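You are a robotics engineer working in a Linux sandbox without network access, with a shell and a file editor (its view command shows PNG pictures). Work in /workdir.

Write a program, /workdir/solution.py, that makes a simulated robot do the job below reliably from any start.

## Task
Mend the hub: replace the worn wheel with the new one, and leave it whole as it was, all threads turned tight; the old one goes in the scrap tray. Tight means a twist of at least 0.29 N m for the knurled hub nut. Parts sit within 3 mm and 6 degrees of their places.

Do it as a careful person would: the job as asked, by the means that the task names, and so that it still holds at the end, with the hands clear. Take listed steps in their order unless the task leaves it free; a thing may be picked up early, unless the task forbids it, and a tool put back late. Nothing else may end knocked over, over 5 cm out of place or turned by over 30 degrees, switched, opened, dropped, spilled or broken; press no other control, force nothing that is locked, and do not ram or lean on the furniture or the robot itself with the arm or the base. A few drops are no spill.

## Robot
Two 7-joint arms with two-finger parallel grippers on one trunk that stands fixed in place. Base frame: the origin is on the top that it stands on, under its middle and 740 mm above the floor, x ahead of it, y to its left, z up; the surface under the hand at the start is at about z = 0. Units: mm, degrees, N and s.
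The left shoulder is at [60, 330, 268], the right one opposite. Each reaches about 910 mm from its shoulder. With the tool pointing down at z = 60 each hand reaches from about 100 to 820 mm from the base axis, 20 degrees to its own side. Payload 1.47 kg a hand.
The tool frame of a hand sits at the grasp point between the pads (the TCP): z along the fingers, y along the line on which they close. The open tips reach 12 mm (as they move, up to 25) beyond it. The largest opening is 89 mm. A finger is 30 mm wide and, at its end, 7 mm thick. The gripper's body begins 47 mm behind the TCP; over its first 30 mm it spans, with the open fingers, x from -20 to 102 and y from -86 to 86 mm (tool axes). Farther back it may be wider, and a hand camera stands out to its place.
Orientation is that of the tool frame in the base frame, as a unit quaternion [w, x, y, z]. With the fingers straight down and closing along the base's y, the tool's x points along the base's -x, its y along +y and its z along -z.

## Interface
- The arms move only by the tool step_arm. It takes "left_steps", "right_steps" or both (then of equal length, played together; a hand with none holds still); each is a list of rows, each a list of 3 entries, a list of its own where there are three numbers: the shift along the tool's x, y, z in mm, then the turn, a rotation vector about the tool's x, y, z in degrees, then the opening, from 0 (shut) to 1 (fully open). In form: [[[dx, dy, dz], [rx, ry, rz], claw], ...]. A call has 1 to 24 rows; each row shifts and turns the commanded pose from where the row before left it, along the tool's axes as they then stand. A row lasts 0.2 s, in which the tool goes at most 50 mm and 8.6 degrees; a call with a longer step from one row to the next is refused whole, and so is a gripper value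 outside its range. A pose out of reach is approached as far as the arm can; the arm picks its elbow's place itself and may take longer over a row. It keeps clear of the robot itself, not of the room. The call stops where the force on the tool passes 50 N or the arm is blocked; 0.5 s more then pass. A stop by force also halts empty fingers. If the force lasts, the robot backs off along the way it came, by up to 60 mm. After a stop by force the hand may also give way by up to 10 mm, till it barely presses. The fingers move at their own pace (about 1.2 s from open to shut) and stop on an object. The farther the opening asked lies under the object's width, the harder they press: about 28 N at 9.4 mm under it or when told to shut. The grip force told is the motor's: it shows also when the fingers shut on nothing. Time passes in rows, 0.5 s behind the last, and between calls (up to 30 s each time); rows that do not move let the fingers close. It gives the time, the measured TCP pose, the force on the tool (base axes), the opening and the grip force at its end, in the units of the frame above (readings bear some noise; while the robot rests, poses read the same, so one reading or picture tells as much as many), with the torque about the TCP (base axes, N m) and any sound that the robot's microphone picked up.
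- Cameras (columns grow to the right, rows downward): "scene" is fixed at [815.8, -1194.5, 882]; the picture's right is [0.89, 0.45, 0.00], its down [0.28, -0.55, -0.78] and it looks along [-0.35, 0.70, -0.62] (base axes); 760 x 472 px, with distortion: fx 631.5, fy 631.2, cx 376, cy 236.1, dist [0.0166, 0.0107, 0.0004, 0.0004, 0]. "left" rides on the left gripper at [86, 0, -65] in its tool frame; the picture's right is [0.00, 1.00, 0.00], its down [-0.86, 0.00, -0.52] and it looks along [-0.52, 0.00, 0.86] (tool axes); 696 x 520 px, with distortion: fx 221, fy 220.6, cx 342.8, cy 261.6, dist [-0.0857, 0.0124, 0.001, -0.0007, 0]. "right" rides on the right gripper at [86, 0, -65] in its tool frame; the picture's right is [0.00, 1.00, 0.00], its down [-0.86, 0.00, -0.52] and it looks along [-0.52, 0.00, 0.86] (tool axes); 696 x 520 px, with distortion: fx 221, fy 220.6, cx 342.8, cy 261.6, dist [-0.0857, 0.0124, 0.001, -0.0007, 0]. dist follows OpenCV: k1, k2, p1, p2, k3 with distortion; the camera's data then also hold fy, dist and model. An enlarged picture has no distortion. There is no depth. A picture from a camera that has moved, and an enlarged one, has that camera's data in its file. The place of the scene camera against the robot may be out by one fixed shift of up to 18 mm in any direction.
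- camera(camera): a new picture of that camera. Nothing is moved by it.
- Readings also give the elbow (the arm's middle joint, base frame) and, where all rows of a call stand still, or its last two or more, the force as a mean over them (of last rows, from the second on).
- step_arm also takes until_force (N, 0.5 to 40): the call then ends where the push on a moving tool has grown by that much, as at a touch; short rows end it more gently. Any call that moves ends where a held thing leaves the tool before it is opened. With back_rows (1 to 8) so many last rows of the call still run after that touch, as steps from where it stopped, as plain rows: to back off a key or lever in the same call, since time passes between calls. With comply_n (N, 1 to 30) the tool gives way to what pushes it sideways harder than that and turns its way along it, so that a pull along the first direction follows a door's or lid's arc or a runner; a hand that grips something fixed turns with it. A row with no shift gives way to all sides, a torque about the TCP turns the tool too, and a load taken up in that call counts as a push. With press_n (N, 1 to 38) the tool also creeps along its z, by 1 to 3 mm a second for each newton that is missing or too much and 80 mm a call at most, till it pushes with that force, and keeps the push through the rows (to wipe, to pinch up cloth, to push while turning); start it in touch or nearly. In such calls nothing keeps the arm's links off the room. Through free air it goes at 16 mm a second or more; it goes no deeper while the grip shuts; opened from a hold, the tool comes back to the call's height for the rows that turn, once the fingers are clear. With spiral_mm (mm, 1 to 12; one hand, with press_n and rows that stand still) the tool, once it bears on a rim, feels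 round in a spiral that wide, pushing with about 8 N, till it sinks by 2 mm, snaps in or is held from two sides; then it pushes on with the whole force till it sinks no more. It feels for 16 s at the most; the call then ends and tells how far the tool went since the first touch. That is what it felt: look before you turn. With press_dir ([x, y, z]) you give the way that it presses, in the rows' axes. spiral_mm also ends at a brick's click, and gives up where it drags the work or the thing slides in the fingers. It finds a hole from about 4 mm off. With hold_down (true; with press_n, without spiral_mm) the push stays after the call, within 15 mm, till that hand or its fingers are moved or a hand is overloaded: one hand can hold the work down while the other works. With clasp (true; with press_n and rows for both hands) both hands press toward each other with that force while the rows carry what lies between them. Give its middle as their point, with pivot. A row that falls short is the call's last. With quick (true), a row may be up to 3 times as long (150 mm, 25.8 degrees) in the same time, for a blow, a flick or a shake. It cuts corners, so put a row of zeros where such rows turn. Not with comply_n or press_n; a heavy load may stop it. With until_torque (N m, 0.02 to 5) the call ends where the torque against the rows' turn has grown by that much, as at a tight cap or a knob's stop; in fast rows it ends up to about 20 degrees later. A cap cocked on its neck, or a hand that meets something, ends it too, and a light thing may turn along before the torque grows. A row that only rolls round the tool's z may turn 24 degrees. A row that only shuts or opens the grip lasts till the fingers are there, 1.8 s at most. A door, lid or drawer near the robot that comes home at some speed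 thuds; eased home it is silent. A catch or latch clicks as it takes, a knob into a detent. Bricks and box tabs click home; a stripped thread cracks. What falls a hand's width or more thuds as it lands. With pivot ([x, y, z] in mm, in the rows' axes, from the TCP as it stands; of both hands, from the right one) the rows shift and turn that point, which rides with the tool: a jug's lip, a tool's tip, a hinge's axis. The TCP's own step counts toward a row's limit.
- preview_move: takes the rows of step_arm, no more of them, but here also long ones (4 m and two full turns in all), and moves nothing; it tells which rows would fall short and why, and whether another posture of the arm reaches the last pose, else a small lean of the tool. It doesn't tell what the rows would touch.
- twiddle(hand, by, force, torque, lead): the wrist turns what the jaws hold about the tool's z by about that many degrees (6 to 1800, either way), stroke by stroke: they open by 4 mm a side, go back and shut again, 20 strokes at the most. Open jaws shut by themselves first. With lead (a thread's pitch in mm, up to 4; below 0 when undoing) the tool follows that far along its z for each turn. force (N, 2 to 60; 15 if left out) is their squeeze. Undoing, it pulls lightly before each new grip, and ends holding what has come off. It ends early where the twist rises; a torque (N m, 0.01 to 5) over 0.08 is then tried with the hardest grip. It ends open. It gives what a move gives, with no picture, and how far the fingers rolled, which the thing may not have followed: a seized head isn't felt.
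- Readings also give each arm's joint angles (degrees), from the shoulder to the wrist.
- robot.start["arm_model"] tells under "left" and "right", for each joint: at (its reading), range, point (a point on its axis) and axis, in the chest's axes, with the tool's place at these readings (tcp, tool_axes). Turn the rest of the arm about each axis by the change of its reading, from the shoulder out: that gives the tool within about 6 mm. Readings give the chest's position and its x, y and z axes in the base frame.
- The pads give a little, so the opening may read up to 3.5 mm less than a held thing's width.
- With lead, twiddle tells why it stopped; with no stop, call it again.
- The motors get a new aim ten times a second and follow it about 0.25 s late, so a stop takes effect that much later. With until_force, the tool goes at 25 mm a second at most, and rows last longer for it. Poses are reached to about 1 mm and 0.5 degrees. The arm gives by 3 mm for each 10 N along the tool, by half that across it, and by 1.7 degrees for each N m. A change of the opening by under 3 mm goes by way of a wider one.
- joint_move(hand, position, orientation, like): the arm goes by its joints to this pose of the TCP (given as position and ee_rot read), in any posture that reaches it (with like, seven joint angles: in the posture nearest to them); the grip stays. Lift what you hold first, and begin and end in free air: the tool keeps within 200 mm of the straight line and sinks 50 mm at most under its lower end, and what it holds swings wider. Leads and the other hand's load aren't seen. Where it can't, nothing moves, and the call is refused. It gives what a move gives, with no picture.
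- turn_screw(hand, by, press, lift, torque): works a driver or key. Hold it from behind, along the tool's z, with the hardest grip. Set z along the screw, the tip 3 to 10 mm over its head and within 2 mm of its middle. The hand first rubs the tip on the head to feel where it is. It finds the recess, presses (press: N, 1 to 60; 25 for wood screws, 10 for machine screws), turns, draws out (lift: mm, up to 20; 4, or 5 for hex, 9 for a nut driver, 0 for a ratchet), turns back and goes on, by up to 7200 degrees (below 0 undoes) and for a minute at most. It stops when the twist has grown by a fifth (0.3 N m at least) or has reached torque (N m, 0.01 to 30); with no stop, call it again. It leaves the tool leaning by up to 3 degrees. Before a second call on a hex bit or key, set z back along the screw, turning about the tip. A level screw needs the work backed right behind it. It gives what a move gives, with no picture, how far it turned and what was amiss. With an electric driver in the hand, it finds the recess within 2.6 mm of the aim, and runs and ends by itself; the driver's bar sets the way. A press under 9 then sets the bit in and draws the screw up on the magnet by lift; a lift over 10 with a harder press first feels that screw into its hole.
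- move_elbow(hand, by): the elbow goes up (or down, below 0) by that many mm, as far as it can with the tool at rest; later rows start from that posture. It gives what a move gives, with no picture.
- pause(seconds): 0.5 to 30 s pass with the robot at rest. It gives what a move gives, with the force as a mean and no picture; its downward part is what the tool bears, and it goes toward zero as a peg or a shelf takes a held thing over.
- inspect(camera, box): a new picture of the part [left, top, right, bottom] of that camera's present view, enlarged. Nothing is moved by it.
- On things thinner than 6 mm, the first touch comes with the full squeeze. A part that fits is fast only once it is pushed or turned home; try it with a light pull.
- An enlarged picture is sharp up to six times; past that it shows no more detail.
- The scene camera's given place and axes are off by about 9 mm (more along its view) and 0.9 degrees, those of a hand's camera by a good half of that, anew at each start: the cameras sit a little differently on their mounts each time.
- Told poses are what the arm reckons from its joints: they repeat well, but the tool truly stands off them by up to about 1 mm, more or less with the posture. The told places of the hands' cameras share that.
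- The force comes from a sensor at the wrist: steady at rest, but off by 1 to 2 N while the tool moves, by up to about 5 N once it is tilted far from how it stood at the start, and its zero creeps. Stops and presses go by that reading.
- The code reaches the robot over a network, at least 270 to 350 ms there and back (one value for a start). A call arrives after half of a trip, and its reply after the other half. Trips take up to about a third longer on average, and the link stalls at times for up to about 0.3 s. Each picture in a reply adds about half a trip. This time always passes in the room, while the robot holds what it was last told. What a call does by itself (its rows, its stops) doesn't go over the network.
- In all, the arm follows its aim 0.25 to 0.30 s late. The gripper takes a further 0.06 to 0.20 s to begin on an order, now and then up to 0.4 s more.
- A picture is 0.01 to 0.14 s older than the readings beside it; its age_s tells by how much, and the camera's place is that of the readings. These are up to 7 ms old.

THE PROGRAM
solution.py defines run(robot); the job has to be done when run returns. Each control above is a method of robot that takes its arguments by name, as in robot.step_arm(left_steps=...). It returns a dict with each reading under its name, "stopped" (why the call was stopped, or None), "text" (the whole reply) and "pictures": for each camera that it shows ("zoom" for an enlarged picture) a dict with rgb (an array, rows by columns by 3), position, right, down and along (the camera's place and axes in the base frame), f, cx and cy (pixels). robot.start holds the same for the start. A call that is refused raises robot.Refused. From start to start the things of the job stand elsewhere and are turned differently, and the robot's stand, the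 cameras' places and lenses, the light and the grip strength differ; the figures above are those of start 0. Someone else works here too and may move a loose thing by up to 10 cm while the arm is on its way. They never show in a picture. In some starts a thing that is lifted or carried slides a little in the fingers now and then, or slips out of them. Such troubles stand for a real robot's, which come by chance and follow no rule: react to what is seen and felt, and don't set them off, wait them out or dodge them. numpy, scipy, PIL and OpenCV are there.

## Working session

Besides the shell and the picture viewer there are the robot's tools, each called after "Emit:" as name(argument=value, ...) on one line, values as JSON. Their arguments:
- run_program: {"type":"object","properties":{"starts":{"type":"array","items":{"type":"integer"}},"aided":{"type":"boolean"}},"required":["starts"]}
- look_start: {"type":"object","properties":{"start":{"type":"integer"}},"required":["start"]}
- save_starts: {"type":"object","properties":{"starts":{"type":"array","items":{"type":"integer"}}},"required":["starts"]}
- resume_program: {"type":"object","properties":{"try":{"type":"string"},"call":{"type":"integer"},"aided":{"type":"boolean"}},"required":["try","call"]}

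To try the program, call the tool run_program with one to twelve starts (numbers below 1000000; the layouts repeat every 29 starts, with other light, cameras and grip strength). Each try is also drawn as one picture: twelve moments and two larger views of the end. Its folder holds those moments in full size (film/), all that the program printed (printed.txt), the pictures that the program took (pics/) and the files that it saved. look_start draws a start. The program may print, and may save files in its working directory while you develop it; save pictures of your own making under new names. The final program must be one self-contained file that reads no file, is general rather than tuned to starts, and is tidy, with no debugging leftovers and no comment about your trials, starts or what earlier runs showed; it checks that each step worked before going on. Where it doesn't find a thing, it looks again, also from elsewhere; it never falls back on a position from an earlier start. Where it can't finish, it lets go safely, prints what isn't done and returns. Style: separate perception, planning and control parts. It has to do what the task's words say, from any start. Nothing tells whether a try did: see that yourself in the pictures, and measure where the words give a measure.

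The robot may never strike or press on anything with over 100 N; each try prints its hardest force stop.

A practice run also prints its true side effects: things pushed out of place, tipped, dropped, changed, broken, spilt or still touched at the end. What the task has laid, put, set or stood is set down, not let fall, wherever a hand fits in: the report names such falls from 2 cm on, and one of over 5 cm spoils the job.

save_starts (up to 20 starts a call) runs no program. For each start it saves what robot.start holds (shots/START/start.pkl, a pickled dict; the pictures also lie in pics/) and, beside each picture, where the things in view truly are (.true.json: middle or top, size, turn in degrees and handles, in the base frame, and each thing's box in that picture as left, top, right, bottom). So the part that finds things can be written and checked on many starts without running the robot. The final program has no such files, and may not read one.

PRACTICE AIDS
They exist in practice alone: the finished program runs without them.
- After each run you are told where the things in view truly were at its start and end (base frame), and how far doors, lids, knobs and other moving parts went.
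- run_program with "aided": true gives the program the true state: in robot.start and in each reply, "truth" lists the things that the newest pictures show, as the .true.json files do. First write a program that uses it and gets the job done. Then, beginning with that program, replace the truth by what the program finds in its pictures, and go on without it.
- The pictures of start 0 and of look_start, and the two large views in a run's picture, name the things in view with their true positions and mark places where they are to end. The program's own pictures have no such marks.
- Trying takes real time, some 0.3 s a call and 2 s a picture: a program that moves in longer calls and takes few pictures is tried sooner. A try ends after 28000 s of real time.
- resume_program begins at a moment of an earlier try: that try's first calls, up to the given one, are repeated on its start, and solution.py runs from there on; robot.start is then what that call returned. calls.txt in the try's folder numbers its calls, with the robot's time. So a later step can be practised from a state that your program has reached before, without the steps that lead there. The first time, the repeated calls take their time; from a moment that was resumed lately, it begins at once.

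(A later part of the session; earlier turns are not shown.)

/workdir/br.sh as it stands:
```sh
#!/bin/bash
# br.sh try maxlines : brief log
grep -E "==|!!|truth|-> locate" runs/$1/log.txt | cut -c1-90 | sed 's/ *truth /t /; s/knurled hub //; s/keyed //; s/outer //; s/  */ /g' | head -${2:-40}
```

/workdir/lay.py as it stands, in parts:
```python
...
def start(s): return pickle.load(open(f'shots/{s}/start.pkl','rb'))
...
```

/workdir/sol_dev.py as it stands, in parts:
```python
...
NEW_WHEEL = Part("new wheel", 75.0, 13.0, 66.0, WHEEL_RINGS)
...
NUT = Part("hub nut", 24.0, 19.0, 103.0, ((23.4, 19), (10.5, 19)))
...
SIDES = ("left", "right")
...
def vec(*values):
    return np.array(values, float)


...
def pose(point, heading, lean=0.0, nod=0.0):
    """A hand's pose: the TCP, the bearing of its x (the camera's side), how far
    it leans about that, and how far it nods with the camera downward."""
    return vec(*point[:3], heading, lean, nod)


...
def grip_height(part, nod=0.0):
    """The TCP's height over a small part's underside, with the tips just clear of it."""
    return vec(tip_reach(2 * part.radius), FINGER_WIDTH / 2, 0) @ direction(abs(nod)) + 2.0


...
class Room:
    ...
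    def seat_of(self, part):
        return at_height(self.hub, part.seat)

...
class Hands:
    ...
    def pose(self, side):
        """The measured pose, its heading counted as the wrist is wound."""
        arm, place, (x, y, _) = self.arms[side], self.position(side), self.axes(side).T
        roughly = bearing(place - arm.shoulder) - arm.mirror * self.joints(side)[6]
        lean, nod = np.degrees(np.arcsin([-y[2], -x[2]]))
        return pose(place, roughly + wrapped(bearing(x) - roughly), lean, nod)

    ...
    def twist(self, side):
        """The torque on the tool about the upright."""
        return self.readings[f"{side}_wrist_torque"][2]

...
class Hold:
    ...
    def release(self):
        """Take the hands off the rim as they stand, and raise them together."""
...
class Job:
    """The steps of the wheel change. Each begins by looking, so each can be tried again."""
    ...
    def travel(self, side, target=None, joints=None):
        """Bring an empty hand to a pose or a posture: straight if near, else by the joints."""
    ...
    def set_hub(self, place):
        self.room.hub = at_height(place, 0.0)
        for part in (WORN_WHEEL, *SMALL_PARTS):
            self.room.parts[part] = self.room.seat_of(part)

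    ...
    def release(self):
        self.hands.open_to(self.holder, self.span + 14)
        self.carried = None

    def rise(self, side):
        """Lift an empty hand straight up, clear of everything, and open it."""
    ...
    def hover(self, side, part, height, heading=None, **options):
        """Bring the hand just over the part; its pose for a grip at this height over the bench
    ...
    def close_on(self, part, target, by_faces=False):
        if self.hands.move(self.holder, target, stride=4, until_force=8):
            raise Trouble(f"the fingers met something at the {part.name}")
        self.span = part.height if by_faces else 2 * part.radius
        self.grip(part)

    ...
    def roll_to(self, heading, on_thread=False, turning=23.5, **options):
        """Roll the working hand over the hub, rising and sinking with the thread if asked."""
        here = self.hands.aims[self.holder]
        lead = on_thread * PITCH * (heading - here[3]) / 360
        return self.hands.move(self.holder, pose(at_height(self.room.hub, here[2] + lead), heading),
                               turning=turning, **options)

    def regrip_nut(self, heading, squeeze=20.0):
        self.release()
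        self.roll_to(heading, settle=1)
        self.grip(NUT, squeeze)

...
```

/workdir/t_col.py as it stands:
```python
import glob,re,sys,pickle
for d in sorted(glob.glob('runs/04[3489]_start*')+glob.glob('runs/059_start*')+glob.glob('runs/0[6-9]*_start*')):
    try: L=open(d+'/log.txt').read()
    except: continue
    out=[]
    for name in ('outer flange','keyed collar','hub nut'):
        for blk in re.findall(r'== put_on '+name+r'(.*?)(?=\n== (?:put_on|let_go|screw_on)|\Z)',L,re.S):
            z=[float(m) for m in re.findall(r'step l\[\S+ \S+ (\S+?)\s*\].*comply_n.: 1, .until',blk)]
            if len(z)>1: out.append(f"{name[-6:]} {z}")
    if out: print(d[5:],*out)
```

Emit:
run_program(starts=[101,102,103,104,105,106,107,109,110,111,112,113])

```text
start 101: the program ran to its end; ended at 610 s after 301 calls; force stops 0; side effects: none; picture: runs/060_start101/film.png
truly, at the start (base frame, mm): new wheel middle [109.0, 149.0, 63.0], turned -81.0 degrees; outer flange middle [225.0, -110.0, 86.0], turned -90.0 degrees; keyed collar middle [225.0, -110.0, 98.0], turned -90.0 degrees; knurled hub nut middle [225.0, -110.0, 113.0], turned -90.0 degrees; worn wheel middle [225.0, -110.0, 73.0], turned -90.0 degrees; scrap top [291.0, -398.0, 4.0], turned -94.0 degrees; scrap tray middle [291.0, -398.0, 13.0], turned -94.0 degrees; leaflet middle [541.0, -88.0, 133.0], turned -89.0 degrees; duct tape middle [580.0, -560.0, 24.0], turned -90.0 degrees
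truly, at the end (base frame, mm): new wheel middle [225.0, -110.0, 73.0], turned -82.0 degrees; outer flange middle [225.0, -110.0, 86.0], turned -90.0 degrees; keyed collar middle [225.0, -110.0, 98.0], turned -90.0 degrees; knurled hub nut middle [225.0, -110.0, 112.0], turned -85.0 degrees; worn wheel middle [292.0, -396.0, 11.0], turned -90.0 degrees; scrap top [292.0, -399.0, 4.0], turned -94.0 degrees; scrap tray middle [292.0, -399.0, 13.0], turned -94.0 degrees; wheel rest middle [107.0, 148.0, 33.0], turned -81.0 degrees; leaflet middle [541.0, -88.0, 133.0], turned -89.0 degrees
The wheel is changed, and the nut is tight at 0.57 N m.

start 102: the program ran to its end; ended at 603 s after 288 calls; force stops 0; side effects: none; picture: runs/060_start102/film.png
truly, at the start (base frame, mm): new wheel middle [182.0, -49.0, 63.0], turned -67.0 degrees; outer flange middle [308.0, -202.0, 86.0], turned -45.0 degrees; keyed collar middle [308.0, -202.0, 98.0], turned -45.0 degrees; knurled hub nut middle [308.0, -202.0, 113.0], turned -45.0 degrees; worn wheel middle [308.0, -202.0, 73.0], turned -45.0 degrees; scrap top [506.0, -413.0, 4.0], turned -28.0 degrees; leaflet middle [472.0, 18.0, 133.0], turned -36.0 degrees; scrap tray middle [506.0, -413.0, 13.0], turned -28.0 degrees; wheel rest middle [182.0, -49.0, 33.0], turned -67.0 degrees
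truly, at the end (base frame, mm): new wheel middle [307.0, -201.0, 73.0], turned -67.0 degrees; outer flange middle [308.0, -201.0, 86.0], turned -46.0 degrees; keyed collar middle [307.0, -201.0, 98.0], turned -46.0 degrees; knurled hub nut middle [308.0, -202.0, 112.0], turned 36.0 degrees; worn wheel middle [504.0, -396.0, 11.0], turned -44.0 degrees; scrap top [506.0, -413.0, 4.0], turned -28.0 degrees; leaflet middle [472.0, 18.0, 133.0], turned -36.0 degrees; wheel rest middle [182.0, -49.0, 33.0], turned -67.0 degrees
The wheel is changed, and the nut is tight at 0.55 N m.

start 103: the program ran to its end; ended at 592 s after 290 calls; force stops 0; side effects: none; picture: runs/060_start103/film.png
truly, at the start (base frame, mm): new wheel middle [122.0, -108.0, 63.0], turned -74.0 degrees; outer flange middle [343.0, -166.0, 86.0], turned -45.0 degrees; keyed collar middle [343.0, -166.0, 98.0], turned -45.0 degrees; knurled hub nut middle [343.0, -166.0, 113.0], turned -45.0 degrees; worn wheel middle [343.0, -166.0, 73.0], turned -45.0 degrees; scrap top [447.0, -371.0, 4.0], turned -73.0 degrees; leaflet middle [600.0, -45.0, 133.0], turned -54.0 degrees; scrap tray middle [447.0, -371.0, 13.0], turned -73.0 degrees; wheel rest middle [122.0, -108.0, 33.0], turned -74.0 degrees
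truly, at the end (base frame, mm): new wheel middle [343.0, -166.0, 73.0], turned -75.0 degrees; outer flange middle [343.0, -166.0, 86.0], turned -46.0 degrees; keyed collar middle [343.0, -166.0, 98.0], turned -45.0 degrees; knurled hub nut middle [343.0, -166.0, 112.0], turned 28.0 degrees; worn wheel middle [450.0, -371.0, 11.0], turned -44.0 degrees; scrap top [448.0, -372.0, 4.0], turned -73.0 degrees; wheel rest middle [123.0, -108.0, 33.0], turned -74.0 degrees; scrap tray middle [448.0, -372.0, 13.0], turned -73.0 degrees
The wheel is changed, and the nut is tight at 0.50 N m.

start 104: the program ran to its end; ended at 620 s after 302 calls; force stops 0; side effects: none; picture: runs/060_start104/film.png
truly, at the start (base frame, mm): new wheel middle [218.0, 32.0, 63.0], turned -79.0 degrees; outer flange middle [343.0, -166.0, 86.0], turned -45.0 degrees; keyed collar middle [343.0, -166.0, 98.0], turned -45.0 degrees; knurled hub nut middle [343.0, -166.0, 113.0], turned -45.0 degrees; worn wheel middle [343.0, -166.0, 73.0], turned -45.0 degrees; scrap top [535.0, -372.0, 4.0], turned -48.0 degrees; leaflet middle [557.0, 43.0, 133.0], turned -44.0 degrees; scrap tray middle [535.0, -372.0, 13.0], turned -48.0 degrees; wheel rest middle [218.0, 32.0, 33.0], turned -79.0 degrees
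truly, at the end (base frame, mm): new wheel middle [343.0, -166.0, 73.0], turned -80.0 degrees; outer flange middle [343.0, -166.0, 86.0], turned -45.0 degrees; keyed collar middle [343.0, -166.0, 98.0], turned -45.0 degrees; knurled hub nut middle [343.0, -166.0, 112.0], turned 25.0 degrees; worn wheel middle [535.0, -369.0, 11.0], turned -44.0 degrees; scrap top [536.0, -372.0, 4.0], turned -48.0 degrees; wheel rest middle [218.0, 32.0, 33.0], turned -79.0 degrees; leaflet middle [557.0, 43.0, 133.0], turned -44.0 degrees
The wheel is changed, and the nut is tight at 0.52 N m.

start 105: the program ran to its end; ended at 608 s after 293 calls; force stops 0; side effects: none; picture: runs/060_start105/film.png
truly, at the start (base frame, mm): new wheel middle [90.0, 113.0, 63.0], turned -15.0 degrees; outer flange middle [272.0, -96.0, 86.0], turned -45.0 degrees; keyed collar middle [272.0, -96.0, 98.0], turned -45.0 degrees; knurled hub nut middle [272.0, -96.0, 113.0], turned -45.0 degrees; worn wheel middle [272.0, -96.0, 73.0], turned -45.0 degrees; scrap top [488.0, -213.0, 4.0], turned -58.0 degrees; scrap tray middle [488.0, -213.0, 13.0], turned -58.0 degrees; leaflet middle [579.0, 62.0, 133.0], turned -46.0 degrees
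truly, at the end (base frame, mm): new wheel middle [272.0, -96.0, 73.0], turned -47.0 degrees; outer flange middle [272.0, -96.0, 86.0], turned -47.0 degrees; keyed collar middle [272.0, -96.0, 98.0], turned -45.0 degrees; knurled hub nut middle [272.0, -96.0, 112.0], turned -45.0 degrees; worn wheel middle [489.0, -213.0, 11.0], turned -44.0 degrees; scrap top [488.0, -213.0, 4.0], turned -58.0 degrees; wheel rest middle [91.0, 113.0, 33.0], turned -15.0 degrees; leaflet middle [579.0, 62.0, 133.0], turned -46.0 degrees
The wheel is changed, and the nut is tight at 0.58 N m.

start 106: the program ran to its end; ended at 619 s after 308 calls; force stops 0; side effects: none; picture: runs/060_start106/film.png
truly, at the start (base frame, mm): new wheel middle [178.0, 62.0, 63.0], turned -47.0 degrees; outer flange middle [308.0, -202.0, 86.0], turned -45.0 degrees; keyed collar middle [308.0, -202.0, 98.0], turned -45.0 degrees; knurled hub nut middle [308.0, -202.0, 113.0], turned -45.0 degrees; worn wheel middle [308.0, -202.0, 73.0], turned -45.0 degrees; scrap top [403.0, -461.0, 4.0], turned -16.0 degrees; leaflet middle [537.0, -73.0, 133.0], turned -50.0 degrees; scrap tray middle [403.0, -461.0, 13.0], turned -16.0 degrees; wheel rest middle [178.0, 62.0, 33.0], turned -47.0 degrees
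truly, at the end (base frame, mm): new wheel middle [308.0, -202.0, 73.0], turned -47.0 degrees; outer flange middle [307.0, -201.0, 86.0], turned -46.0 degrees; keyed collar middle [308.0, -202.0, 98.0], turned -46.0 degrees; knurled hub nut middle [308.0, -202.0, 112.0], turned -74.0 degrees; worn wheel middle [394.0, -444.0, 11.0], turned -45.0 degrees; scrap top [403.0, -461.0, 4.0], turned -16.0 degrees; wheel rest middle [178.0, 62.0, 33.0], turned -47.0 degrees; scrap tray middle [403.0, -461.0, 13.0], turned -16.0 degrees; leaflet middle [537.0, -73.0, 133.0], turned -50.0 degrees
Trouble: stopped in row 7 (left hand): the held thing left the tool; the commanded pose is now the measured one.
The wheel is changed, and the nut is tight at 0.52 N m.

start 107: the program ran to its end; ended at 618 s after 295 calls; force stops 0; side effects: none; picture: runs/060_start107/film.png
truly, at the start (base frame, mm): new wheel middle [131.0, -76.0, 63.0], turned -58.0 degrees; outer flange middle [308.0, -202.0, 86.0], turned -45.0 degrees; keyed collar middle [308.0, -202.0, 98.0], turned -45.0 degrees; knurled hub nut middle [308.0, -202.0, 113.0], turned -45.0 degrees; worn wheel middle [308.0, -202.0, 73.0], turned -45.0 degrees; scrap top [520.0, -474.0, 4.0], turned -75.0 degrees; leaflet middle [445.0, 35.0, 133.0], turned -27.0 degrees; wheel rest middle [131.0, -76.0, 33.0], turned -58.0 degrees; scrap tray middle [520.0, -474.0, 13.0], turned -75.0 degrees
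truly, at the end (base frame, mm): new wheel middle [307.0, -202.0, 73.0], turned -66.0 degrees; outer flange middle [308.0, -201.0, 86.0], turned -46.0 degrees; keyed collar middle [308.0, -202.0, 98.0], turned -45.0 degrees; knurled hub nut middle [308.0, -202.0, 112.0], turned 19.0 degrees; worn wheel middle [508.0, -472.0, 11.0], turned -45.0 degrees; scrap top [520.0, -474.0, 4.0], turned -75.0 degrees; leaflet middle [445.0, 35.0, 133.0], turned -27.0 degrees; wheel rest middle [131.0, -76.0, 33.0], turned -58.0 degrees
The wheel is changed, and the nut is tight at 0.58 N m.

start 109: the program ran to its end; ended at 653 s after 316 calls; force stops 0; side effects: none; picture: runs/060_start109/film.png
truly, at the start (base frame, mm): new wheel middle [174.0, 134.0, 63.0], turned -119.0 degrees; outer flange middle [275.0, -160.0, 86.0], turned -90.0 degrees; keyed collar middle [275.0, -160.0, 98.0], turned -90.0 degrees; knurled hub nut middle [275.0, -160.0, 113.0], turned -90.0 degrees; worn wheel middle [275.0, -160.0, 73.0], turned -90.0 degrees; scrap top [382.0, -491.0, 4.0], turned -92.0 degrees; scrap tray middle [382.0, -491.0, 13.0], turned -92.0 degrees; leaflet middle [549.0, -135.0, 133.0], turned -98.0 degrees; duct tape middle [630.0, -610.0, 24.0], turned -90.0 degrees; wheel rest middle [174.0, 134.0, 33.0], turned -119.0 degrees
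truly, at the end (base frame, mm): new wheel middle [275.0, -160.0, 73.0], turned -119.0 degrees; outer flange middle [275.0, -160.0, 86.0], turned -90.0 degrees; keyed collar middle [275.0, -160.0, 98.0], turned -91.0 degrees; knurled hub nut middle [275.0, -160.0, 112.0], turned -47.0 degrees; worn wheel middle [371.0, -482.0, 11.0], turned -66.0 degrees; scrap top [383.0, -492.0, 4.0], turned -92.0 degrees; wheel rest middle [172.0, 133.0, 33.0], turned -120.0 degrees; scrap tray middle [383.0, -492.0, 13.0], turned -92.0 degrees
The wheel is changed, and the nut is tight at 0.65 N m.

start 110: the program ran to its end; ended at 591 s after 284 calls; force stops 0; side effects: none; picture: runs/060_start110/film.png
truly, at the start (base frame, mm): new wheel middle [94.0, 104.0, 63.0], turned -31.0 degrees; outer flange middle [308.0, -131.0, 86.0], turned -45.0 degrees; keyed collar middle [308.0, -131.0, 98.0], turned -45.0 degrees; knurled hub nut middle [308.0, -131.0, 113.0], turned -45.0 degrees; worn wheel middle [308.0, -131.0, 73.0], turned -45.0 degrees; scrap top [534.0, -349.0, 4.0], turned -36.0 degrees; leaflet middle [550.0, -4.0, 133.0], turned -50.0 degrees; scrap tray middle [534.0, -349.0, 13.0], turned -36.0 degrees
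truly, at the end (base frame, mm): new wheel middle [308.0, -131.0, 73.0], turned -56.0 degrees; outer flange middle [308.0, -131.0, 86.0], turned -46.0 degrees; keyed collar middle [308.0, -131.0, 98.0], turned -45.0 degrees; knurled hub nut middle [308.0, -131.0, 112.0], turned -22.0 degrees; worn wheel middle [534.0, -335.0, 11.0], turned -45.0 degrees; scrap top [535.0, -350.0, 4.0], turned -36.0 degrees; wheel rest middle [95.0, 104.0, 33.0], turned -31.0 degrees; leaflet middle [550.0, -4.0, 133.0], turned -50.0 degrees
The wheel is changed, and the nut is tight at 0.64 N m.

start 111: the program ran to its end; ended at 608 s after 289 calls; force stops 0; side effects: none; picture: runs/060_start111/film.png
truly, at the start (base frame, mm): new wheel middle [127.0, 121.0, 63.0], turned -37.0 degrees; outer flange middle [237.0, -131.0, 86.0], turned -45.0 degrees; keyed collar middle [237.0, -131.0, 98.0], turned -45.0 degrees; knurled hub nut middle [237.0, -131.0, 113.0], turned -45.0 degrees; worn wheel middle [237.0, -131.0, 73.0], turned -45.0 degrees; scrap top [325.0, -344.0, 4.0], turned -30.0 degrees; leaflet middle [519.0, 49.0, 133.0], turned -47.0 degrees; scrap tray middle [325.0, -344.0, 13.0], turned -30.0 degrees
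truly, at the end (base frame, mm): new wheel middle [237.0, -130.0, 73.0], turned -38.0 degrees; outer flange middle [237.0, -131.0, 86.0], turned -49.0 degrees; keyed collar middle [237.0, -131.0, 98.0], turned -44.0 degrees; knurled hub nut middle [237.0, -131.0, 112.0], turned -8.0 degrees; worn wheel middle [324.0, -344.0, 11.0], turned -69.0 degrees; scrap top [325.0, -344.0, 4.0], turned -30.0 degrees; leaflet middle [519.0, 49.0, 133.0], turned -47.0 degrees; wheel rest middle [126.0, 121.0, 33.0], turned -37.0 degrees; scrap tray middle [325.0, -344.0, 13.0], turned -30.0 degrees
The wheel is changed, and the nut is tight at 0.51 N m.

start 112: the program ran to its end; ended at 702 s after 340 calls; force stops 0; side effects: none; picture: runs/060_start112/film.png
truly, at the start (base frame, mm): new wheel middle [105.0, 158.0, 63.0], turned -121.0 degrees; outer flange middle [225.0, -110.0, 86.0], turned -90.0 degrees; keyed collar middle [225.0, -110.0, 98.0], turned -90.0 degrees; knurled hub nut middle [225.0, -110.0, 113.0], turned -90.0 degrees; worn wheel middle [225.0, -110.0, 73.0], turned -90.0 degrees; scrap top [268.0, -333.0, 4.0], turned -85.0 degrees; scrap tray middle [268.0, -333.0, 13.0], turned -85.0 degrees; duct tape middle [580.0, -560.0, 24.0], turned -90.0 degrees; leaflet middle [538.0, -155.0, 133.0], turned -88.0 degrees
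truly, at the end (base frame, mm): new wheel middle [225.0, -110.0, 73.0], turned -122.0 degrees; outer flange middle [225.0, -110.0, 86.0], turned -147.0 degrees; keyed collar middle [225.0, -110.0, 98.0], turned -90.0 degrees; knurled hub nut middle [225.0, -110.0, 112.0], turned 62.0 degrees; worn wheel middle [268.0, -332.0, 11.0], turned -91.0 degrees; scrap top [269.0, -334.0, 4.0], turned -85.0 degrees; wheel rest middle [105.0, 157.0, 33.0], turned -121.0 degrees; scrap tray middle [269.0, -334.0, 13.0], turned -85.0 degrees
Trouble: stopped in row 9 (left hand): the held thing left the tool; the commanded pose is now the measured one.
Trouble: stopped in row 8 (left hand): the held thing left the tool; the commanded pose is now the measured one.
Trouble: the outer flange isn't in the fingers.
The wheel is changed, and the nut is tight at 0.62 N m.

start 113: the program ran to its end; ended at 632 s after 300 calls; force stops 0; side effects: none; picture: runs/060_start113/film.png
truly, at the start (base frame, mm): new wheel middle [228.0, 210.0, 63.0], turned -77.0 degrees; outer flange middle [225.0, -110.0, 86.0], turned -90.0 degrees; keyed collar middle [225.0, -110.0, 98.0], turned -90.0 degrees; knurled hub nut middle [225.0, -110.0, 113.0], turned -90.0 degrees; worn wheel middle [225.0, -110.0, 73.0], turned -90.0 degrees; scrap top [280.0, -350.0, 4.0], turned -73.0 degrees; leaflet middle [535.0, -25.0, 133.0], turned -89.0 degrees; scrap tray middle [280.0, -350.0, 13.0], turned -73.0 degrees; wheel rest middle [228.0, 210.0, 33.0], turned -77.0 degrees
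truly, at the end (base frame, mm): new wheel middle [225.0, -110.0, 73.0], turned -80.0 degrees; outer flange middle [225.0, -110.0, 86.0], turned -90.0 degrees; keyed collar middle [225.0, -110.0, 98.0], turned -90.0 degrees; knurled hub nut middle [225.0, -110.0, 112.0], turned -84.0 degrees; worn wheel middle [286.0, -340.0, 11.0], turned -97.0 degrees; scrap top [280.0, -350.0, 4.0], turned -73.0 degrees; leaflet middle [535.0, -25.0, 133.0], turned -89.0 degrees; wheel rest middle [227.0, 210.0, 33.0], turned -78.0 degrees; scrap tray middle [280.0, -350.0, 13.0], turned -73.0 degrees
The wheel is changed, and the nut is tight at 0.61 N m.
```

```bash
cd /workdir && ./br.sh 060_start112 70 | tr '\n' ';' | cut -c1-3000; echo; echo; ./br.sh 060_start109 70 | tr '\n' ';' | cut -c1-1500; python3 t_col.py | grep -v "flange \[[0-9., ]\{10,13\}\]$" | tail -3
```

```text
== take_off hub nut; -> locate hub nut [ 225.5 -109.6 103. ]; !! take_off hub nut stopped in row 9 (left hand): the held thing left the tool; the comm;== let_go ;== take_off hub nut; -> locate hub nut [259.4 -53.6 79. ]; -> locate collar [ 225.5 -109. 93. ];== take_off collar; -> locate collar [ 225.6 -108.9 93. ];== take_off flange; -> locate flange [ 225.5 -109.1 79. ]; !! take_off flange stopped in row 8 (left hand): the held thing left the tool; the;== let_go ;== take_off flange; -> locate flange [ 225.2 -109.3 79. ];== scrap_wheel ; -> locate worn wheel [ 269. -331.7 4. ];== fit_wheel ; -> locate new wheel [106. 158. 56.]; -> locate new wheel [ 225.9 -109.1 66. ];== put_on flange; -> locate flange [185.8 53.7 0. ]; !! put_on flange the outer flange isn't in the fingers;== let_go ;== put_on flange; -> locate flange [225.9 123.2 0. ]; -> locate flange [ 225.5 -109.6 79. ];== put_on collar; -> locate collar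 [292.1 52.8 0. ]; -> locate collar [ 225.8 -108.9 93. ];== put_on hub nut; -> locate hub nut [388. -72.8 0. ];== screw_on ;== tighten ; -> locate hub nut [ 225.7 -109.5 103. ];


== take_off hub nut; -> locate hub nut [ 273.9 -160. 103. ]; -> locate collar [ 273.9 -159.5 93. ];== take_off collar; -> locate collar [ 273.9 -159.5 93. ];== take_off flange; -> locate flange [ 274.3 -159.7 79. ];== scrap_wheel ; -> locate worn wheel [ 370.9 -482.8 4. ];== fit_wheel ; -> locate new wheel [173. 133.9 56. ]; -> locate new wheel [ 273.9 -159.6 66. ];== put_on flange; -> locate flange [206.5 -10.9 0. ]; -> locate flange [ 274. -159.9 79. ];== put_on collar; -> locate collar [290. 31. 0.]; -> locate collar [ 273.9 -159.6 93. ]; -> locate collar [ 273.6 -159.6 93. ]; -> locate collar [ 273.8 -160.1 93. ];== put_on hub nut; -> locate hub nut [353.7 -10.1 0. ];== screw_on ;== tighten ; -> locate hub nut [ 274.2 -160.5 103. ];
059_start108 flange [101.9, 101.6] collar [130.2, 130.0, 129.9, 129.7, 130.2, 133.4, 133.5]
059_start94 flange [103.5, 102.9] collar [128.3, 132.1, 130.0, 129.2, 128.2, 131.2, 131.1]
060_start109 flange [103.6, 102.1] collar [133.7, 133.6, 123.8, 118.5]
```

View /workdir/runs/060_start112/film.png

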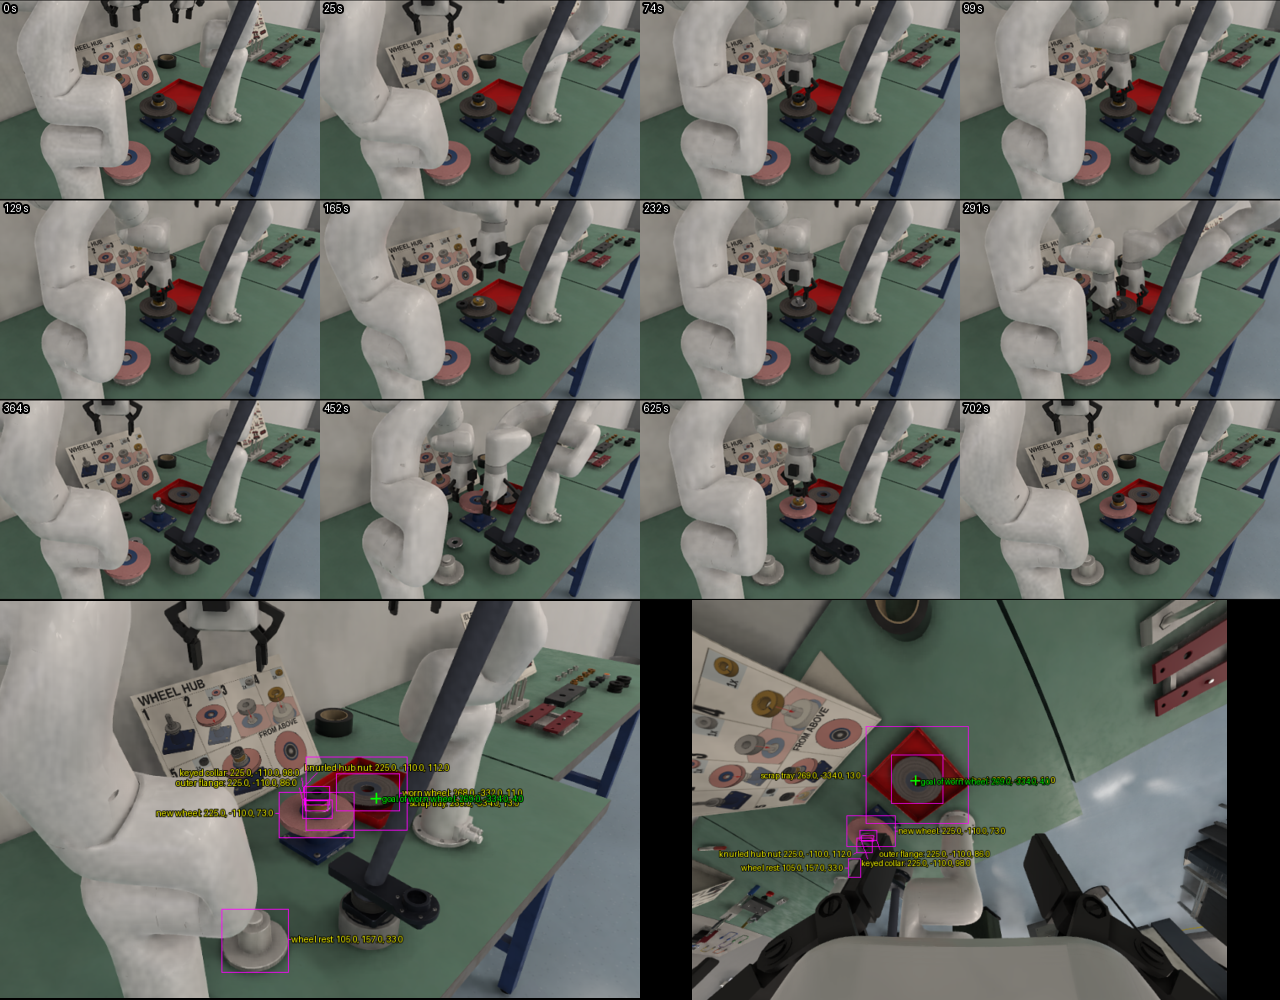

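```bash
cd /workdir && ./mk.sh final; python3 lint.py x; cat mk.sh; wc solution.py; awk 'length>100' solution.py | head; grep -nE "open\(|pickle|LOG|truth|print\(" solution.py; python3 -m pyflakes solution.py 2>&1 | head -3
```

```text
#!/bin/bash
cd /workdir; cat src/a_base.py src/b_see.py src/b_see2.py src/b_see3.py src/c_arm.py src/d_room.py src/e_plan.py src/g_ctl.py src/h_job.py > sol_dev.py
[ "$1" = log ] && cat sol_dev.py src/z_log.py > solution.py
[ "$1" = final ] && cp sol_dev.py solution.py
python3 lint.py
 2030 11088 96719 solution.py
2004:                print(f"Trouble: {trouble}.")
2028:        print("Not done:", "; ".join(name for name, _ in steps))
2030:        print(f"The wheel is changed, and the nut is tight at {job.nut_twist:.2f} N m.")
python3.13: No module named pyflakes
```

Emit:
run_program(starts=[114,115,116,117,118,1003,2010,3021,4032,5043,6054,7065])

```text
start 114: the program ran to its end; ended at 661 s after 320 calls; force stops 0; side effects: none; picture: runs/061_start114/film.png
truly, at the start (base frame, mm): new wheel middle [101.0, 167.0, 63.0], turned -75.0 degrees; outer flange middle [225.0, -110.0, 86.0], turned -90.0 degrees; keyed collar middle [225.0, -110.0, 98.0], turned -90.0 degrees; knurled hub nut middle [225.0, -110.0, 113.0], turned -90.0 degrees; worn wheel middle [225.0, -110.0, 73.0], turned -90.0 degrees; scrap top [256.0, -453.0, 4.0], turned -102.0 degrees; leaflet middle [507.0, -25.0, 133.0], turned -88.0 degrees; duct tape middle [580.0, -560.0, 24.0], turned -90.0 degrees; scrap tray middle [256.0, -453.0, 13.0], turned -102.0 degrees
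truly, at the end (base frame, mm): new wheel middle [225.0, -110.0, 73.0], turned -123.0 degrees; outer flange middle [225.0, -110.0, 86.0], turned -148.0 degrees; keyed collar middle [225.0, -110.0, 98.0], turned -91.0 degrees; knurled hub nut middle [225.0, -110.0, 112.0], turned -106.0 degrees; worn wheel middle [257.0, -451.0, 10.0], turned -105.0 degrees; scrap top [255.0, -455.0, 4.0], turned -102.0 degrees; leaflet middle [507.0, -25.0, 133.0], turned -88.0 degrees; scrap tray middle [255.0, -455.0, 13.0], turned -102.0 degrees; wheel rest middle [101.0, 167.0, 33.0], turned -75.0 degrees
Trouble: the outer flange isn't seen where it should be.
The wheel is changed, and the nut is tight at 0.51 N m.

start 115: the program ran to its end; ended at 648 s after 297 calls; force stops 0; side effects: none; picture: runs/061_start115/film.png
truly, at the start (base frame, mm): new wheel middle [121.0, -100.0, 63.0], turned -72.0 degrees; outer flange middle [308.0, -202.0, 86.0], turned -45.0 degrees; keyed collar middle [308.0, -202.0, 98.0], turned -45.0 degrees; knurled hub nut middle [308.0, -202.0, 113.0], turned -45.0 degrees; worn wheel middle [308.0, -202.0, 73.0], turned -45.0 degrees; scrap top [576.0, -360.0, 4.0], turned -30.0 degrees; leaflet middle [425.0, 63.0, 133.0], turned -30.0 degrees; wheel rest middle [121.0, -100.0, 33.0], turned -72.0 degrees; scrap tray middle [576.0, -360.0, 13.0], turned -30.0 degrees
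truly, at the end (base frame, mm): new wheel middle [307.0, -201.0, 73.0], turned -73.0 degrees; outer flange middle [308.0, -202.0, 86.0], turned -35.0 degrees; keyed collar middle [307.0, -202.0, 98.0], turned -46.0 degrees; knurled hub nut middle [308.0, -202.0, 112.0], turned 21.0 degrees; worn wheel middle [576.0, -346.0, 11.0], turned -44.0 degrees; scrap top [576.0, -361.0, 4.0], turned -30.0 degrees; leaflet middle [425.0, 63.0, 133.0], turned -30.0 degrees; wheel rest middle [122.0, -100.0, 33.0], turned -72.0 degrees
The wheel is changed, and the nut is tight at 0.57 N m.

start 116: the program ran to its end; ended at 628 s after 305 calls; force stops 0; side effects: none; picture: runs/061_start116/film.png
truly, at the start (base frame, mm): new wheel middle [151.0, -47.0, 63.0], turned -10.0 degrees; outer flange middle [308.0, -202.0, 86.0], turned -45.0 degrees; keyed collar middle [308.0, -202.0, 98.0], turned -45.0 degrees; knurled hub nut middle [308.0, -202.0, 113.0], turned -45.0 degrees; worn wheel middle [308.0, -202.0, 73.0], turned -45.0 degrees; scrap top [513.0, -462.0, 4.0], turned -24.0 degrees; scrap tray middle [513.0, -462.0, 13.0], turned -24.0 degrees; leaflet middle [573.0, -105.0, 133.0], turned -41.0 degrees; wheel rest middle [151.0, -47.0, 33.0], turned -10.0 degrees
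truly, at the end (base frame, mm): new wheel middle [307.0, -202.0, 73.0], turned -11.0 degrees; outer flange middle [307.0, -202.0, 86.0], turned -47.0 degrees; keyed collar middle [307.0, -202.0, 98.0], turned -46.0 degrees; knurled hub nut middle [308.0, -202.0, 112.0], turned 28.0 degrees; worn wheel middle [513.0, -448.0, 11.0], turned -44.0 degrees; scrap top [514.0, -462.0, 4.0], turned -24.0 degrees; wheel rest middle [151.0, -47.0, 33.0], turned -10.0 degrees
The wheel is changed, and the nut is tight at 0.50 N m.

start 117: the program ran to its end; ended at 616 s after 291 calls; force stops 0; side effects: none; picture: runs/061_start117/film.png
truly, at the start (base frame, mm): new wheel middle [161.0, 49.0, 63.0], turned -66.0 degrees; outer flange middle [308.0, -131.0, 86.0], turned -45.0 degrees; keyed collar middle [308.0, -131.0, 98.0], turned -45.0 degrees; knurled hub nut middle [308.0, -131.0, 113.0], turned -45.0 degrees; worn wheel middle [308.0, -131.0, 73.0], turned -45.0 degrees; scrap top [459.0, -426.0, 4.0], turned -49.0 degrees; leaflet middle [563.0, -13.0, 133.0], turned -47.0 degrees; scrap tray middle [459.0, -426.0, 13.0], turned -49.0 degrees
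truly, at the end (base frame, mm): new wheel middle [308.0, -131.0, 73.0], turned -69.0 degrees; outer flange middle [308.0, -131.0, 86.0], turned -46.0 degrees; keyed collar middle [307.0, -131.0, 98.0], turned -45.0 degrees; knurled hub nut middle [308.0, -131.0, 112.0], turned -28.0 degrees; worn wheel middle [465.0, -427.0, 11.0], turned -46.0 degrees; scrap top [460.0, -427.0, 4.0], turned -49.0 degrees; wheel rest middle [161.0, 49.0, 33.0], turned -66.0 degrees; scrap tray middle [460.0, -427.0, 13.0], turned -49.0 degrees; leaflet middle [563.0, -13.0, 133.0], turned -47.0 degrees
The wheel is changed, and the nut is tight at 0.60 N m.

start 118: the program ran to its end; ended at 605 s after 293 calls; force stops 0; side effects: none; picture: runs/061_start118/film.png
truly, at the start (base frame, mm): new wheel middle [125.0, 133.0, 63.0], turned -83.0 degrees; outer flange middle [225.0, -110.0, 86.0], turned -90.0 degrees; keyed collar middle [225.0, -110.0, 98.0], turned -90.0 degrees; knurled hub nut middle [225.0, -110.0, 113.0], turned -90.0 degrees; worn wheel middle [225.0, -110.0, 73.0], turned -90.0 degrees; scrap top [294.0, -438.0, 4.0], turned -104.0 degrees; leaflet middle [520.0, -37.0, 133.0], turned -101.0 degrees; scrap tray middle [294.0, -438.0, 13.0], turned -104.0 degrees; duct tape middle [580.0, -560.0, 24.0], turned -90.0 degrees
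truly, at the end (base frame, mm): new wheel middle [225.0, -110.0, 73.0], turned -130.0 degrees; outer flange middle [225.0, -110.0, 86.0], turned -86.0 degrees; keyed collar middle [225.0, -110.0, 98.0], turned -90.0 degrees; knurled hub nut middle [225.0, -110.0, 112.0], turned -77.0 degrees; worn wheel middle [294.0, -437.0, 11.0], turned -106.0 degrees; scrap top [294.0, -438.0, 4.0], turned -104.0 degrees; scrap tray middle [294.0, -438.0, 13.0], turned -104.0 degrees; leaflet middle [520.0, -37.0, 133.0], turned -101.0 degrees; wheel rest middle [128.0, 133.0, 33.0], turned -82.0 degrees
The wheel is changed, and the nut is tight at 0.70 N m.

start 1003: the program ran to its end; ended at 782 s after 359 calls; force stops 0; side effects: none; picture: runs/061_start1003/film.png
truly, at the start (base frame, mm): new wheel middle [218.0, 32.0, 63.0], turned -79.0 degrees; outer flange middle [343.0, -166.0, 86.0], turned -45.0 degrees; keyed collar middle [343.0, -166.0, 98.0], turned -45.0 degrees; knurled hub nut middle [343.0, -166.0, 113.0], turned -45.0 degrees; worn wheel middle [343.0, -166.0, 73.0], turned -45.0 degrees; scrap top [535.0, -372.0, 4.0], turned -48.0 degrees; leaflet middle [557.0, 43.0, 133.0], turned -44.0 degrees; scrap tray middle [535.0, -372.0, 13.0], turned -48.0 degrees; wheel rest middle [218.0, 32.0, 33.0], turned -79.0 degrees
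truly, at the end (base frame, mm): new wheel middle [343.0, -166.0, 73.0], turned -80.0 degrees; outer flange middle [343.0, -167.0, 86.0], turned -45.0 degrees; keyed collar middle [343.0, -166.0, 98.0], turned -45.0 degrees; knurled hub nut middle [343.0, -166.0, 112.0], turned 8.0 degrees; worn wheel middle [536.0, -368.0, 11.0], turned -44.0 degrees; scrap top [536.0, -372.0, 4.0], turned -48.0 degrees; wheel rest middle [218.0, 32.0, 33.0], turned -79.0 degrees; leaflet middle [557.0, 43.0, 133.0], turned -44.0 degrees
Trouble: stopped in row 11 (left hand): the held thing left the tool; the commanded pose is now the measured one.
Trouble: stopped in row 1 (left hand): the held thing left the tool; the commanded pose is now the measured one.
Trouble: the keyed collar has slid askew in the fingers.
The wheel is changed, and the nut is tight at 0.50 N m.

start 2010: the program ran to its end; ended at 623 s after 297 calls; force stops 0; side effects: none; picture: runs/061_start2010/film.png
truly, at the start (base frame, mm): new wheel middle [170.0, -55.0, 63.0], turned -30.0 degrees; outer flange middle [343.0, -166.0, 86.0], turned -45.0 degrees; keyed collar middle [343.0, -166.0, 98.0], turned -45.0 degrees; knurled hub nut middle [343.0, -166.0, 113.0], turned -45.0 degrees; worn wheel middle [343.0, -166.0, 73.0], turned -45.0 degrees; scrap top [525.0, -352.0, 4.0], turned -81.0 degrees; leaflet middle [546.0, 56.0, 133.0], turned -54.0 degrees; wheel rest middle [170.0, -55.0, 33.0], turned -30.0 degrees; scrap tray middle [525.0, -352.0, 13.0], turned -81.0 degrees
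truly, at the end (base frame, mm): new wheel middle [343.0, -166.0, 73.0], turned -28.0 degrees; outer flange middle [343.0, -166.0, 86.0], turned -112.0 degrees; keyed collar middle [343.0, -166.0, 98.0], turned -45.0 degrees; knurled hub nut middle [343.0, -166.0, 112.0], turned 20.0 degrees; worn wheel middle [513.0, -344.0, 11.0], turned -44.0 degrees; scrap top [526.0, -352.0, 4.0], turned -81.0 degrees; wheel rest middle [170.0, -54.0, 33.0], turned -29.0 degrees; leaflet middle [546.0, 56.0, 133.0], turned -54.0 degrees
Trouble: the outer flange isn't seen where it should be.
The wheel is changed, and the nut is tight at 0.52 N m.

start 3021: the program ran to its end; ended at 683 s after 327 calls; force stops 0; side effects: none; picture: runs/061_start3021/film.png
truly, at the start (base frame, mm): new wheel middle [180.0, -54.0, 63.0], turned -46.0 degrees; outer flange middle [308.0, -202.0, 86.0], turned -45.0 degrees; keyed collar middle [308.0, -202.0, 98.0], turned -45.0 degrees; knurled hub nut middle [308.0, -202.0, 113.0], turned -45.0 degrees; worn wheel middle [308.0, -202.0, 73.0], turned -45.0 degrees; scrap top [537.0, -395.0, 4.0], turned -67.0 degrees; leaflet middle [416.0, 56.0, 133.0], turned -30.0 degrees; scrap tray middle [537.0, -395.0, 13.0], turned -67.0 degrees; wheel rest middle [180.0, -54.0, 33.0], turned -46.0 degrees
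truly, at the end (base frame, mm): new wheel middle [307.0, -201.0, 73.0], turned -46.0 degrees; outer flange middle [308.0, -201.0, 86.0], turned -95.0 degrees; keyed collar middle [308.0, -202.0, 98.0], turned -45.0 degrees; knurled hub nut middle [308.0, -202.0, 112.0], turned 19.0 degrees; worn wheel middle [539.0, -396.0, 11.0], turned -45.0 degrees; scrap top [538.0, -395.0, 4.0], turned -67.0 degrees; leaflet middle [416.0, 56.0, 133.0], turned -30.0 degrees; wheel rest middle [181.0, -54.0, 33.0], turned -46.0 degrees
Trouble: stopped in row 10 (left hand): the held thing left the tool; the commanded pose is now the measured one.
The wheel is changed, and the nut is tight at 0.48 N m.

start 4032: the program ran to its end; ended at 593 s after 285 calls; force stops 0; side effects: none; picture: runs/061_start4032/film.png
truly, at the start (base frame, mm): new wheel middle [161.0, 49.0, 63.0], turned -66.0 degrees; outer flange middle [308.0, -131.0, 86.0], turned -45.0 degrees; keyed collar middle [308.0, -131.0, 98.0], turned -45.0 degrees; knurled hub nut middle [308.0, -131.0, 113.0], turned -45.0 degrees; worn wheel middle [308.0, -131.0, 73.0], turned -45.0 degrees; scrap top [459.0, -426.0, 4.0], turned -49.0 degrees; leaflet middle [563.0, -13.0, 133.0], turned -47.0 degrees; scrap tray middle [459.0, -426.0, 13.0], turned -49.0 degrees
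truly, at the end (base frame, mm): new wheel middle [307.0, -131.0, 73.0], turned -66.0 degrees; outer flange middle [307.0, -131.0, 86.0], turned -46.0 degrees; keyed collar middle [307.0, -131.0, 98.0], turned -45.0 degrees; knurled hub nut middle [308.0, -131.0, 112.0], turned -20.0 degrees; worn wheel middle [464.0, -429.0, 11.0], turned -45.0 degrees; scrap top [460.0, -427.0, 4.0], turned -49.0 degrees; wheel rest middle [161.0, 49.0, 33.0], turned -66.0 degrees; scrap tray middle [460.0, -427.0, 13.0], turned -49.0 degrees; leaflet middle [563.0, -13.0, 133.0], turned -47.0 degrees
The wheel is changed, and the nut is tight at 0.58 N m.

start 5043: the program ran to its end; ended at 667 s after 319 calls; force stops 0; side effects: none; picture: runs/061_start5043/film.png
truly, at the start (base frame, mm): new wheel middle [228.0, 210.0, 63.0], turned -77.0 degrees; outer flange middle [225.0, -110.0, 86.0], turned -90.0 degrees; keyed collar middle [225.0, -110.0, 98.0], turned -90.0 degrees; knurled hub nut middle [225.0, -110.0, 113.0], turned -90.0 degrees; worn wheel middle [225.0, -110.0, 73.0], turned -90.0 degrees; scrap top [280.0, -350.0, 4.0], turned -73.0 degrees; leaflet middle [535.0, -25.0, 133.0], turned -89.0 degrees; scrap tray middle [280.0, -350.0, 13.0], turned -73.0 degrees; wheel rest middle [228.0, 210.0, 33.0], turned -77.0 degrees
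truly, at the end (base frame, mm): new wheel middle [225.0, -110.0, 73.0], turned -79.0 degrees; outer flange middle [225.0, -110.0, 86.0], turned -174.0 degrees; keyed collar middle [225.0, -110.0, 98.0], turned -90.0 degrees; knurled hub nut middle [225.0, -110.0, 112.0], turned -111.0 degrees; worn wheel middle [287.0, -341.0, 11.0], turned -97.0 degrees; scrap top [280.0, -352.0, 4.0], turned -73.0 degrees; leaflet middle [535.0, -25.0, 133.0], turned -89.0 degrees; wheel rest middle [227.0, 209.0, 33.0], turned -78.0 degrees; scrap tray middle [280.0, -352.0, 13.0], turned -73.0 degrees
Trouble: stopped in row 7 (left hand): the held thing left the tool; the commanded pose is now the measured one.
The wheel is changed, and the nut is tight at 0.48 N m.

start 6054: the program ran to its end; ended at 631 s after 308 calls; force stops 0; side effects: none; picture: runs/061_start6054/film.png
truly, at the start (base frame, mm): new wheel middle [174.0, 134.0, 63.0], turned -119.0 degrees; outer flange middle [275.0, -160.0, 86.0], turned -90.0 degrees; keyed collar middle [275.0, -160.0, 98.0], turned -90.0 degrees; knurled hub nut middle [275.0, -160.0, 113.0], turned -90.0 degrees; worn wheel middle [275.0, -160.0, 73.0], turned -90.0 degrees; scrap top [382.0, -491.0, 4.0], turned -92.0 degrees; leaflet middle [549.0, -135.0, 133.0], turned -98.0 degrees; scrap tray middle [382.0, -491.0, 13.0], turned -92.0 degrees; wheel rest middle [174.0, 134.0, 33.0], turned -119.0 degrees
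truly, at the end (base frame, mm): new wheel middle [275.0, -160.0, 73.0], turned -119.0 degrees; outer flange middle [275.0, -160.0, 86.0], turned -90.0 degrees; keyed collar middle [275.0, -160.0, 98.0], turned -89.0 degrees; knurled hub nut middle [275.0, -160.0, 112.0], turned -41.0 degrees; worn wheel middle [373.0, -481.0, 11.0], turned -66.0 degrees; scrap top [383.0, -491.0, 4.0], turned -92.0 degrees; wheel rest middle [172.0, 133.0, 33.0], turned -119.0 degrees; scrap tray middle [383.0, -491.0, 13.0], turned -92.0 degrees
The wheel is changed, and the nut is tight at 0.49 N m.

start 7065: the program ran to its end; ended at 602 s after 294 calls; force stops 0; side effects: none; picture: runs/061_start7065/film.png
truly, at the start (base frame, mm): new wheel middle [90.0, 113.0, 63.0], turned -15.0 degrees; outer flange middle [272.0, -96.0, 86.0], turned -45.0 degrees; keyed collar middle [272.0, -96.0, 98.0], turned -45.0 degrees; knurled hub nut middle [272.0, -96.0, 113.0], turned -45.0 degrees; worn wheel middle [272.0, -96.0, 73.0], turned -45.0 degrees; scrap top [488.0, -213.0, 4.0], turned -58.0 degrees; leaflet middle [579.0, 62.0, 133.0], turned -46.0 degrees; scrap tray middle [488.0, -213.0, 13.0], turned -58.0 degrees; wheel rest middle [90.0, 113.0, 33.0], turned -15.0 degrees
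truly, at the end (base frame, mm): new wheel middle [272.0, -96.0, 73.0], turned -39.0 degrees; outer flange middle [272.0, -96.0, 86.0], turned -49.0 degrees; keyed collar middle [272.0, -96.0, 98.0], turned -45.0 degrees; knurled hub nut middle [272.0, -96.0, 112.0], turned -41.0 degrees; worn wheel middle [490.0, -214.0, 11.0], turned -45.0 degrees; scrap top [489.0, -213.0, 4.0], turned -58.0 degrees; wheel rest middle [91.0, 113.0, 33.0], turned -15.0 degrees; leaflet middle [579.0, 62.0, 133.0], turned -46.0 degrees
The wheel is changed, and the nut is tight at 0.66 N m.
```

```bash
cd /workdir && cp solution.py final_v1.py; tail -12 runs/061_start5043/calls.txt | cut -c1-150; ls runs/061_start5043/pics | grep zoom.png | tr '\n' ' '; python3 - <<'EOF'
import cv2,glob,numpy as np
Z=sorted(glob.glob('/workdir/runs/061_start5043/pics/*_zoom.png'))
sel=[Z[8]]+Z[-17:]
im=[cv2.resize(cv2.imread(f),(230,200)) for f in sel]
for i,f in zip(im,sel): cv2.putText(i,f[-12:-9],(3,15),0,0.5,(0,255,255),1)
cv2.imwrite('/workdir/m_5043.png',np.vstack([np.hstack(im[k:k+6]) for k in (0,6,12)]))
EOF
```

```text
308 648.9 s step_arm
309 651.5 s step_arm
310 653.0 s step_arm
311 654.5 s step_arm
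312 656.2 s step_arm
313 657.7 s step_arm
314 659.6 s step_arm
315 660.9 s step_arm
316 662.6 s step_arm
317 664.5 s joint_move
318 664.9 s inspect
319 667.1 s joint_move
021_zoom.png 024_zoom.png 026_zoom.png 029_zoom.png 033_zoom.png 035_zoom.png 038_zoom.png 040_zoom.png 043_zoom.png 046_zoom.png 050_zoom.png 100_zoom.png 101_zoom.png 102_zoom.png 104_zoom.png 108_zoom.png 119_zoom.png 122_zoom.png 125_zoom.png 146_zoom.png 190_zoom.png 193_zoom.png 203_zoom.png 265_zoom.png 268_zoom.png 271_zoom.png 279_zoom.png 282_zoom.png 288_zoom.png 297_zoom.png 300_zoom.png 303_zoom.png 308_zoom.png 317_zoom.png 318_zoom.png 320_zoom.png 323_zoom.png 328_zoom.png 363_zoom.png 
```

View /workdir/m_5043.png

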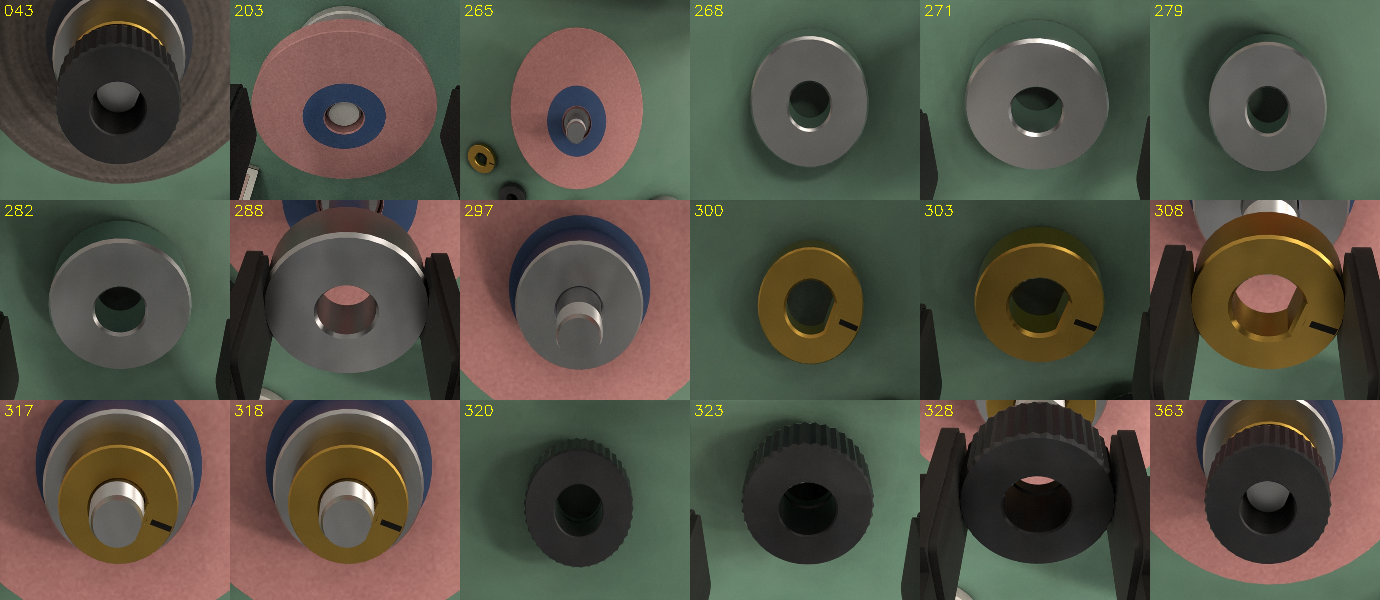

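```bash
cd /workdir && cat sol_dev.py > solution.py && cat >> solution.py <<'EOF'

def run(robot):
    robot.start["pictures"] = {s: robot.camera(camera=s)["pictures"][s] for s in SIDES}
    job = Job(robot); h = job.hands
    job.set_hub(vec(225.5, -109.6, 0)); job.room.parts[NEW_WHEEL] = job.room.seat_of(NEW_WHEEL)
    job.travel("left", pose(vec(225.5, -109.6, 172), -60))
    t = job.hover("left", NUT, grip_height(NUT)); job.close_on(NUT, t)
    def yaw():
        r = robot.camera(camera="left")
        return [(round(x["yaw"], 1), x["centre"][2]) for x in r["truth"] if "nut" in x["name"]]
    print("start", h.twist("left"), yaw())
    for way in (-1, 1):
        job.regrip_nut(t[3])
        for k in range(1, 11):
            job.roll_to(t[3] + way * 0.7 * k, settle=2)
            print(way * k, round(h.pose("left")[3] - t[3], 1), h.twist("left"), yaw())
            if abs(h.twist("left")) > 0.8: break
    job.release(); job.rise("left")
EOF
```

```text
(no output)
```

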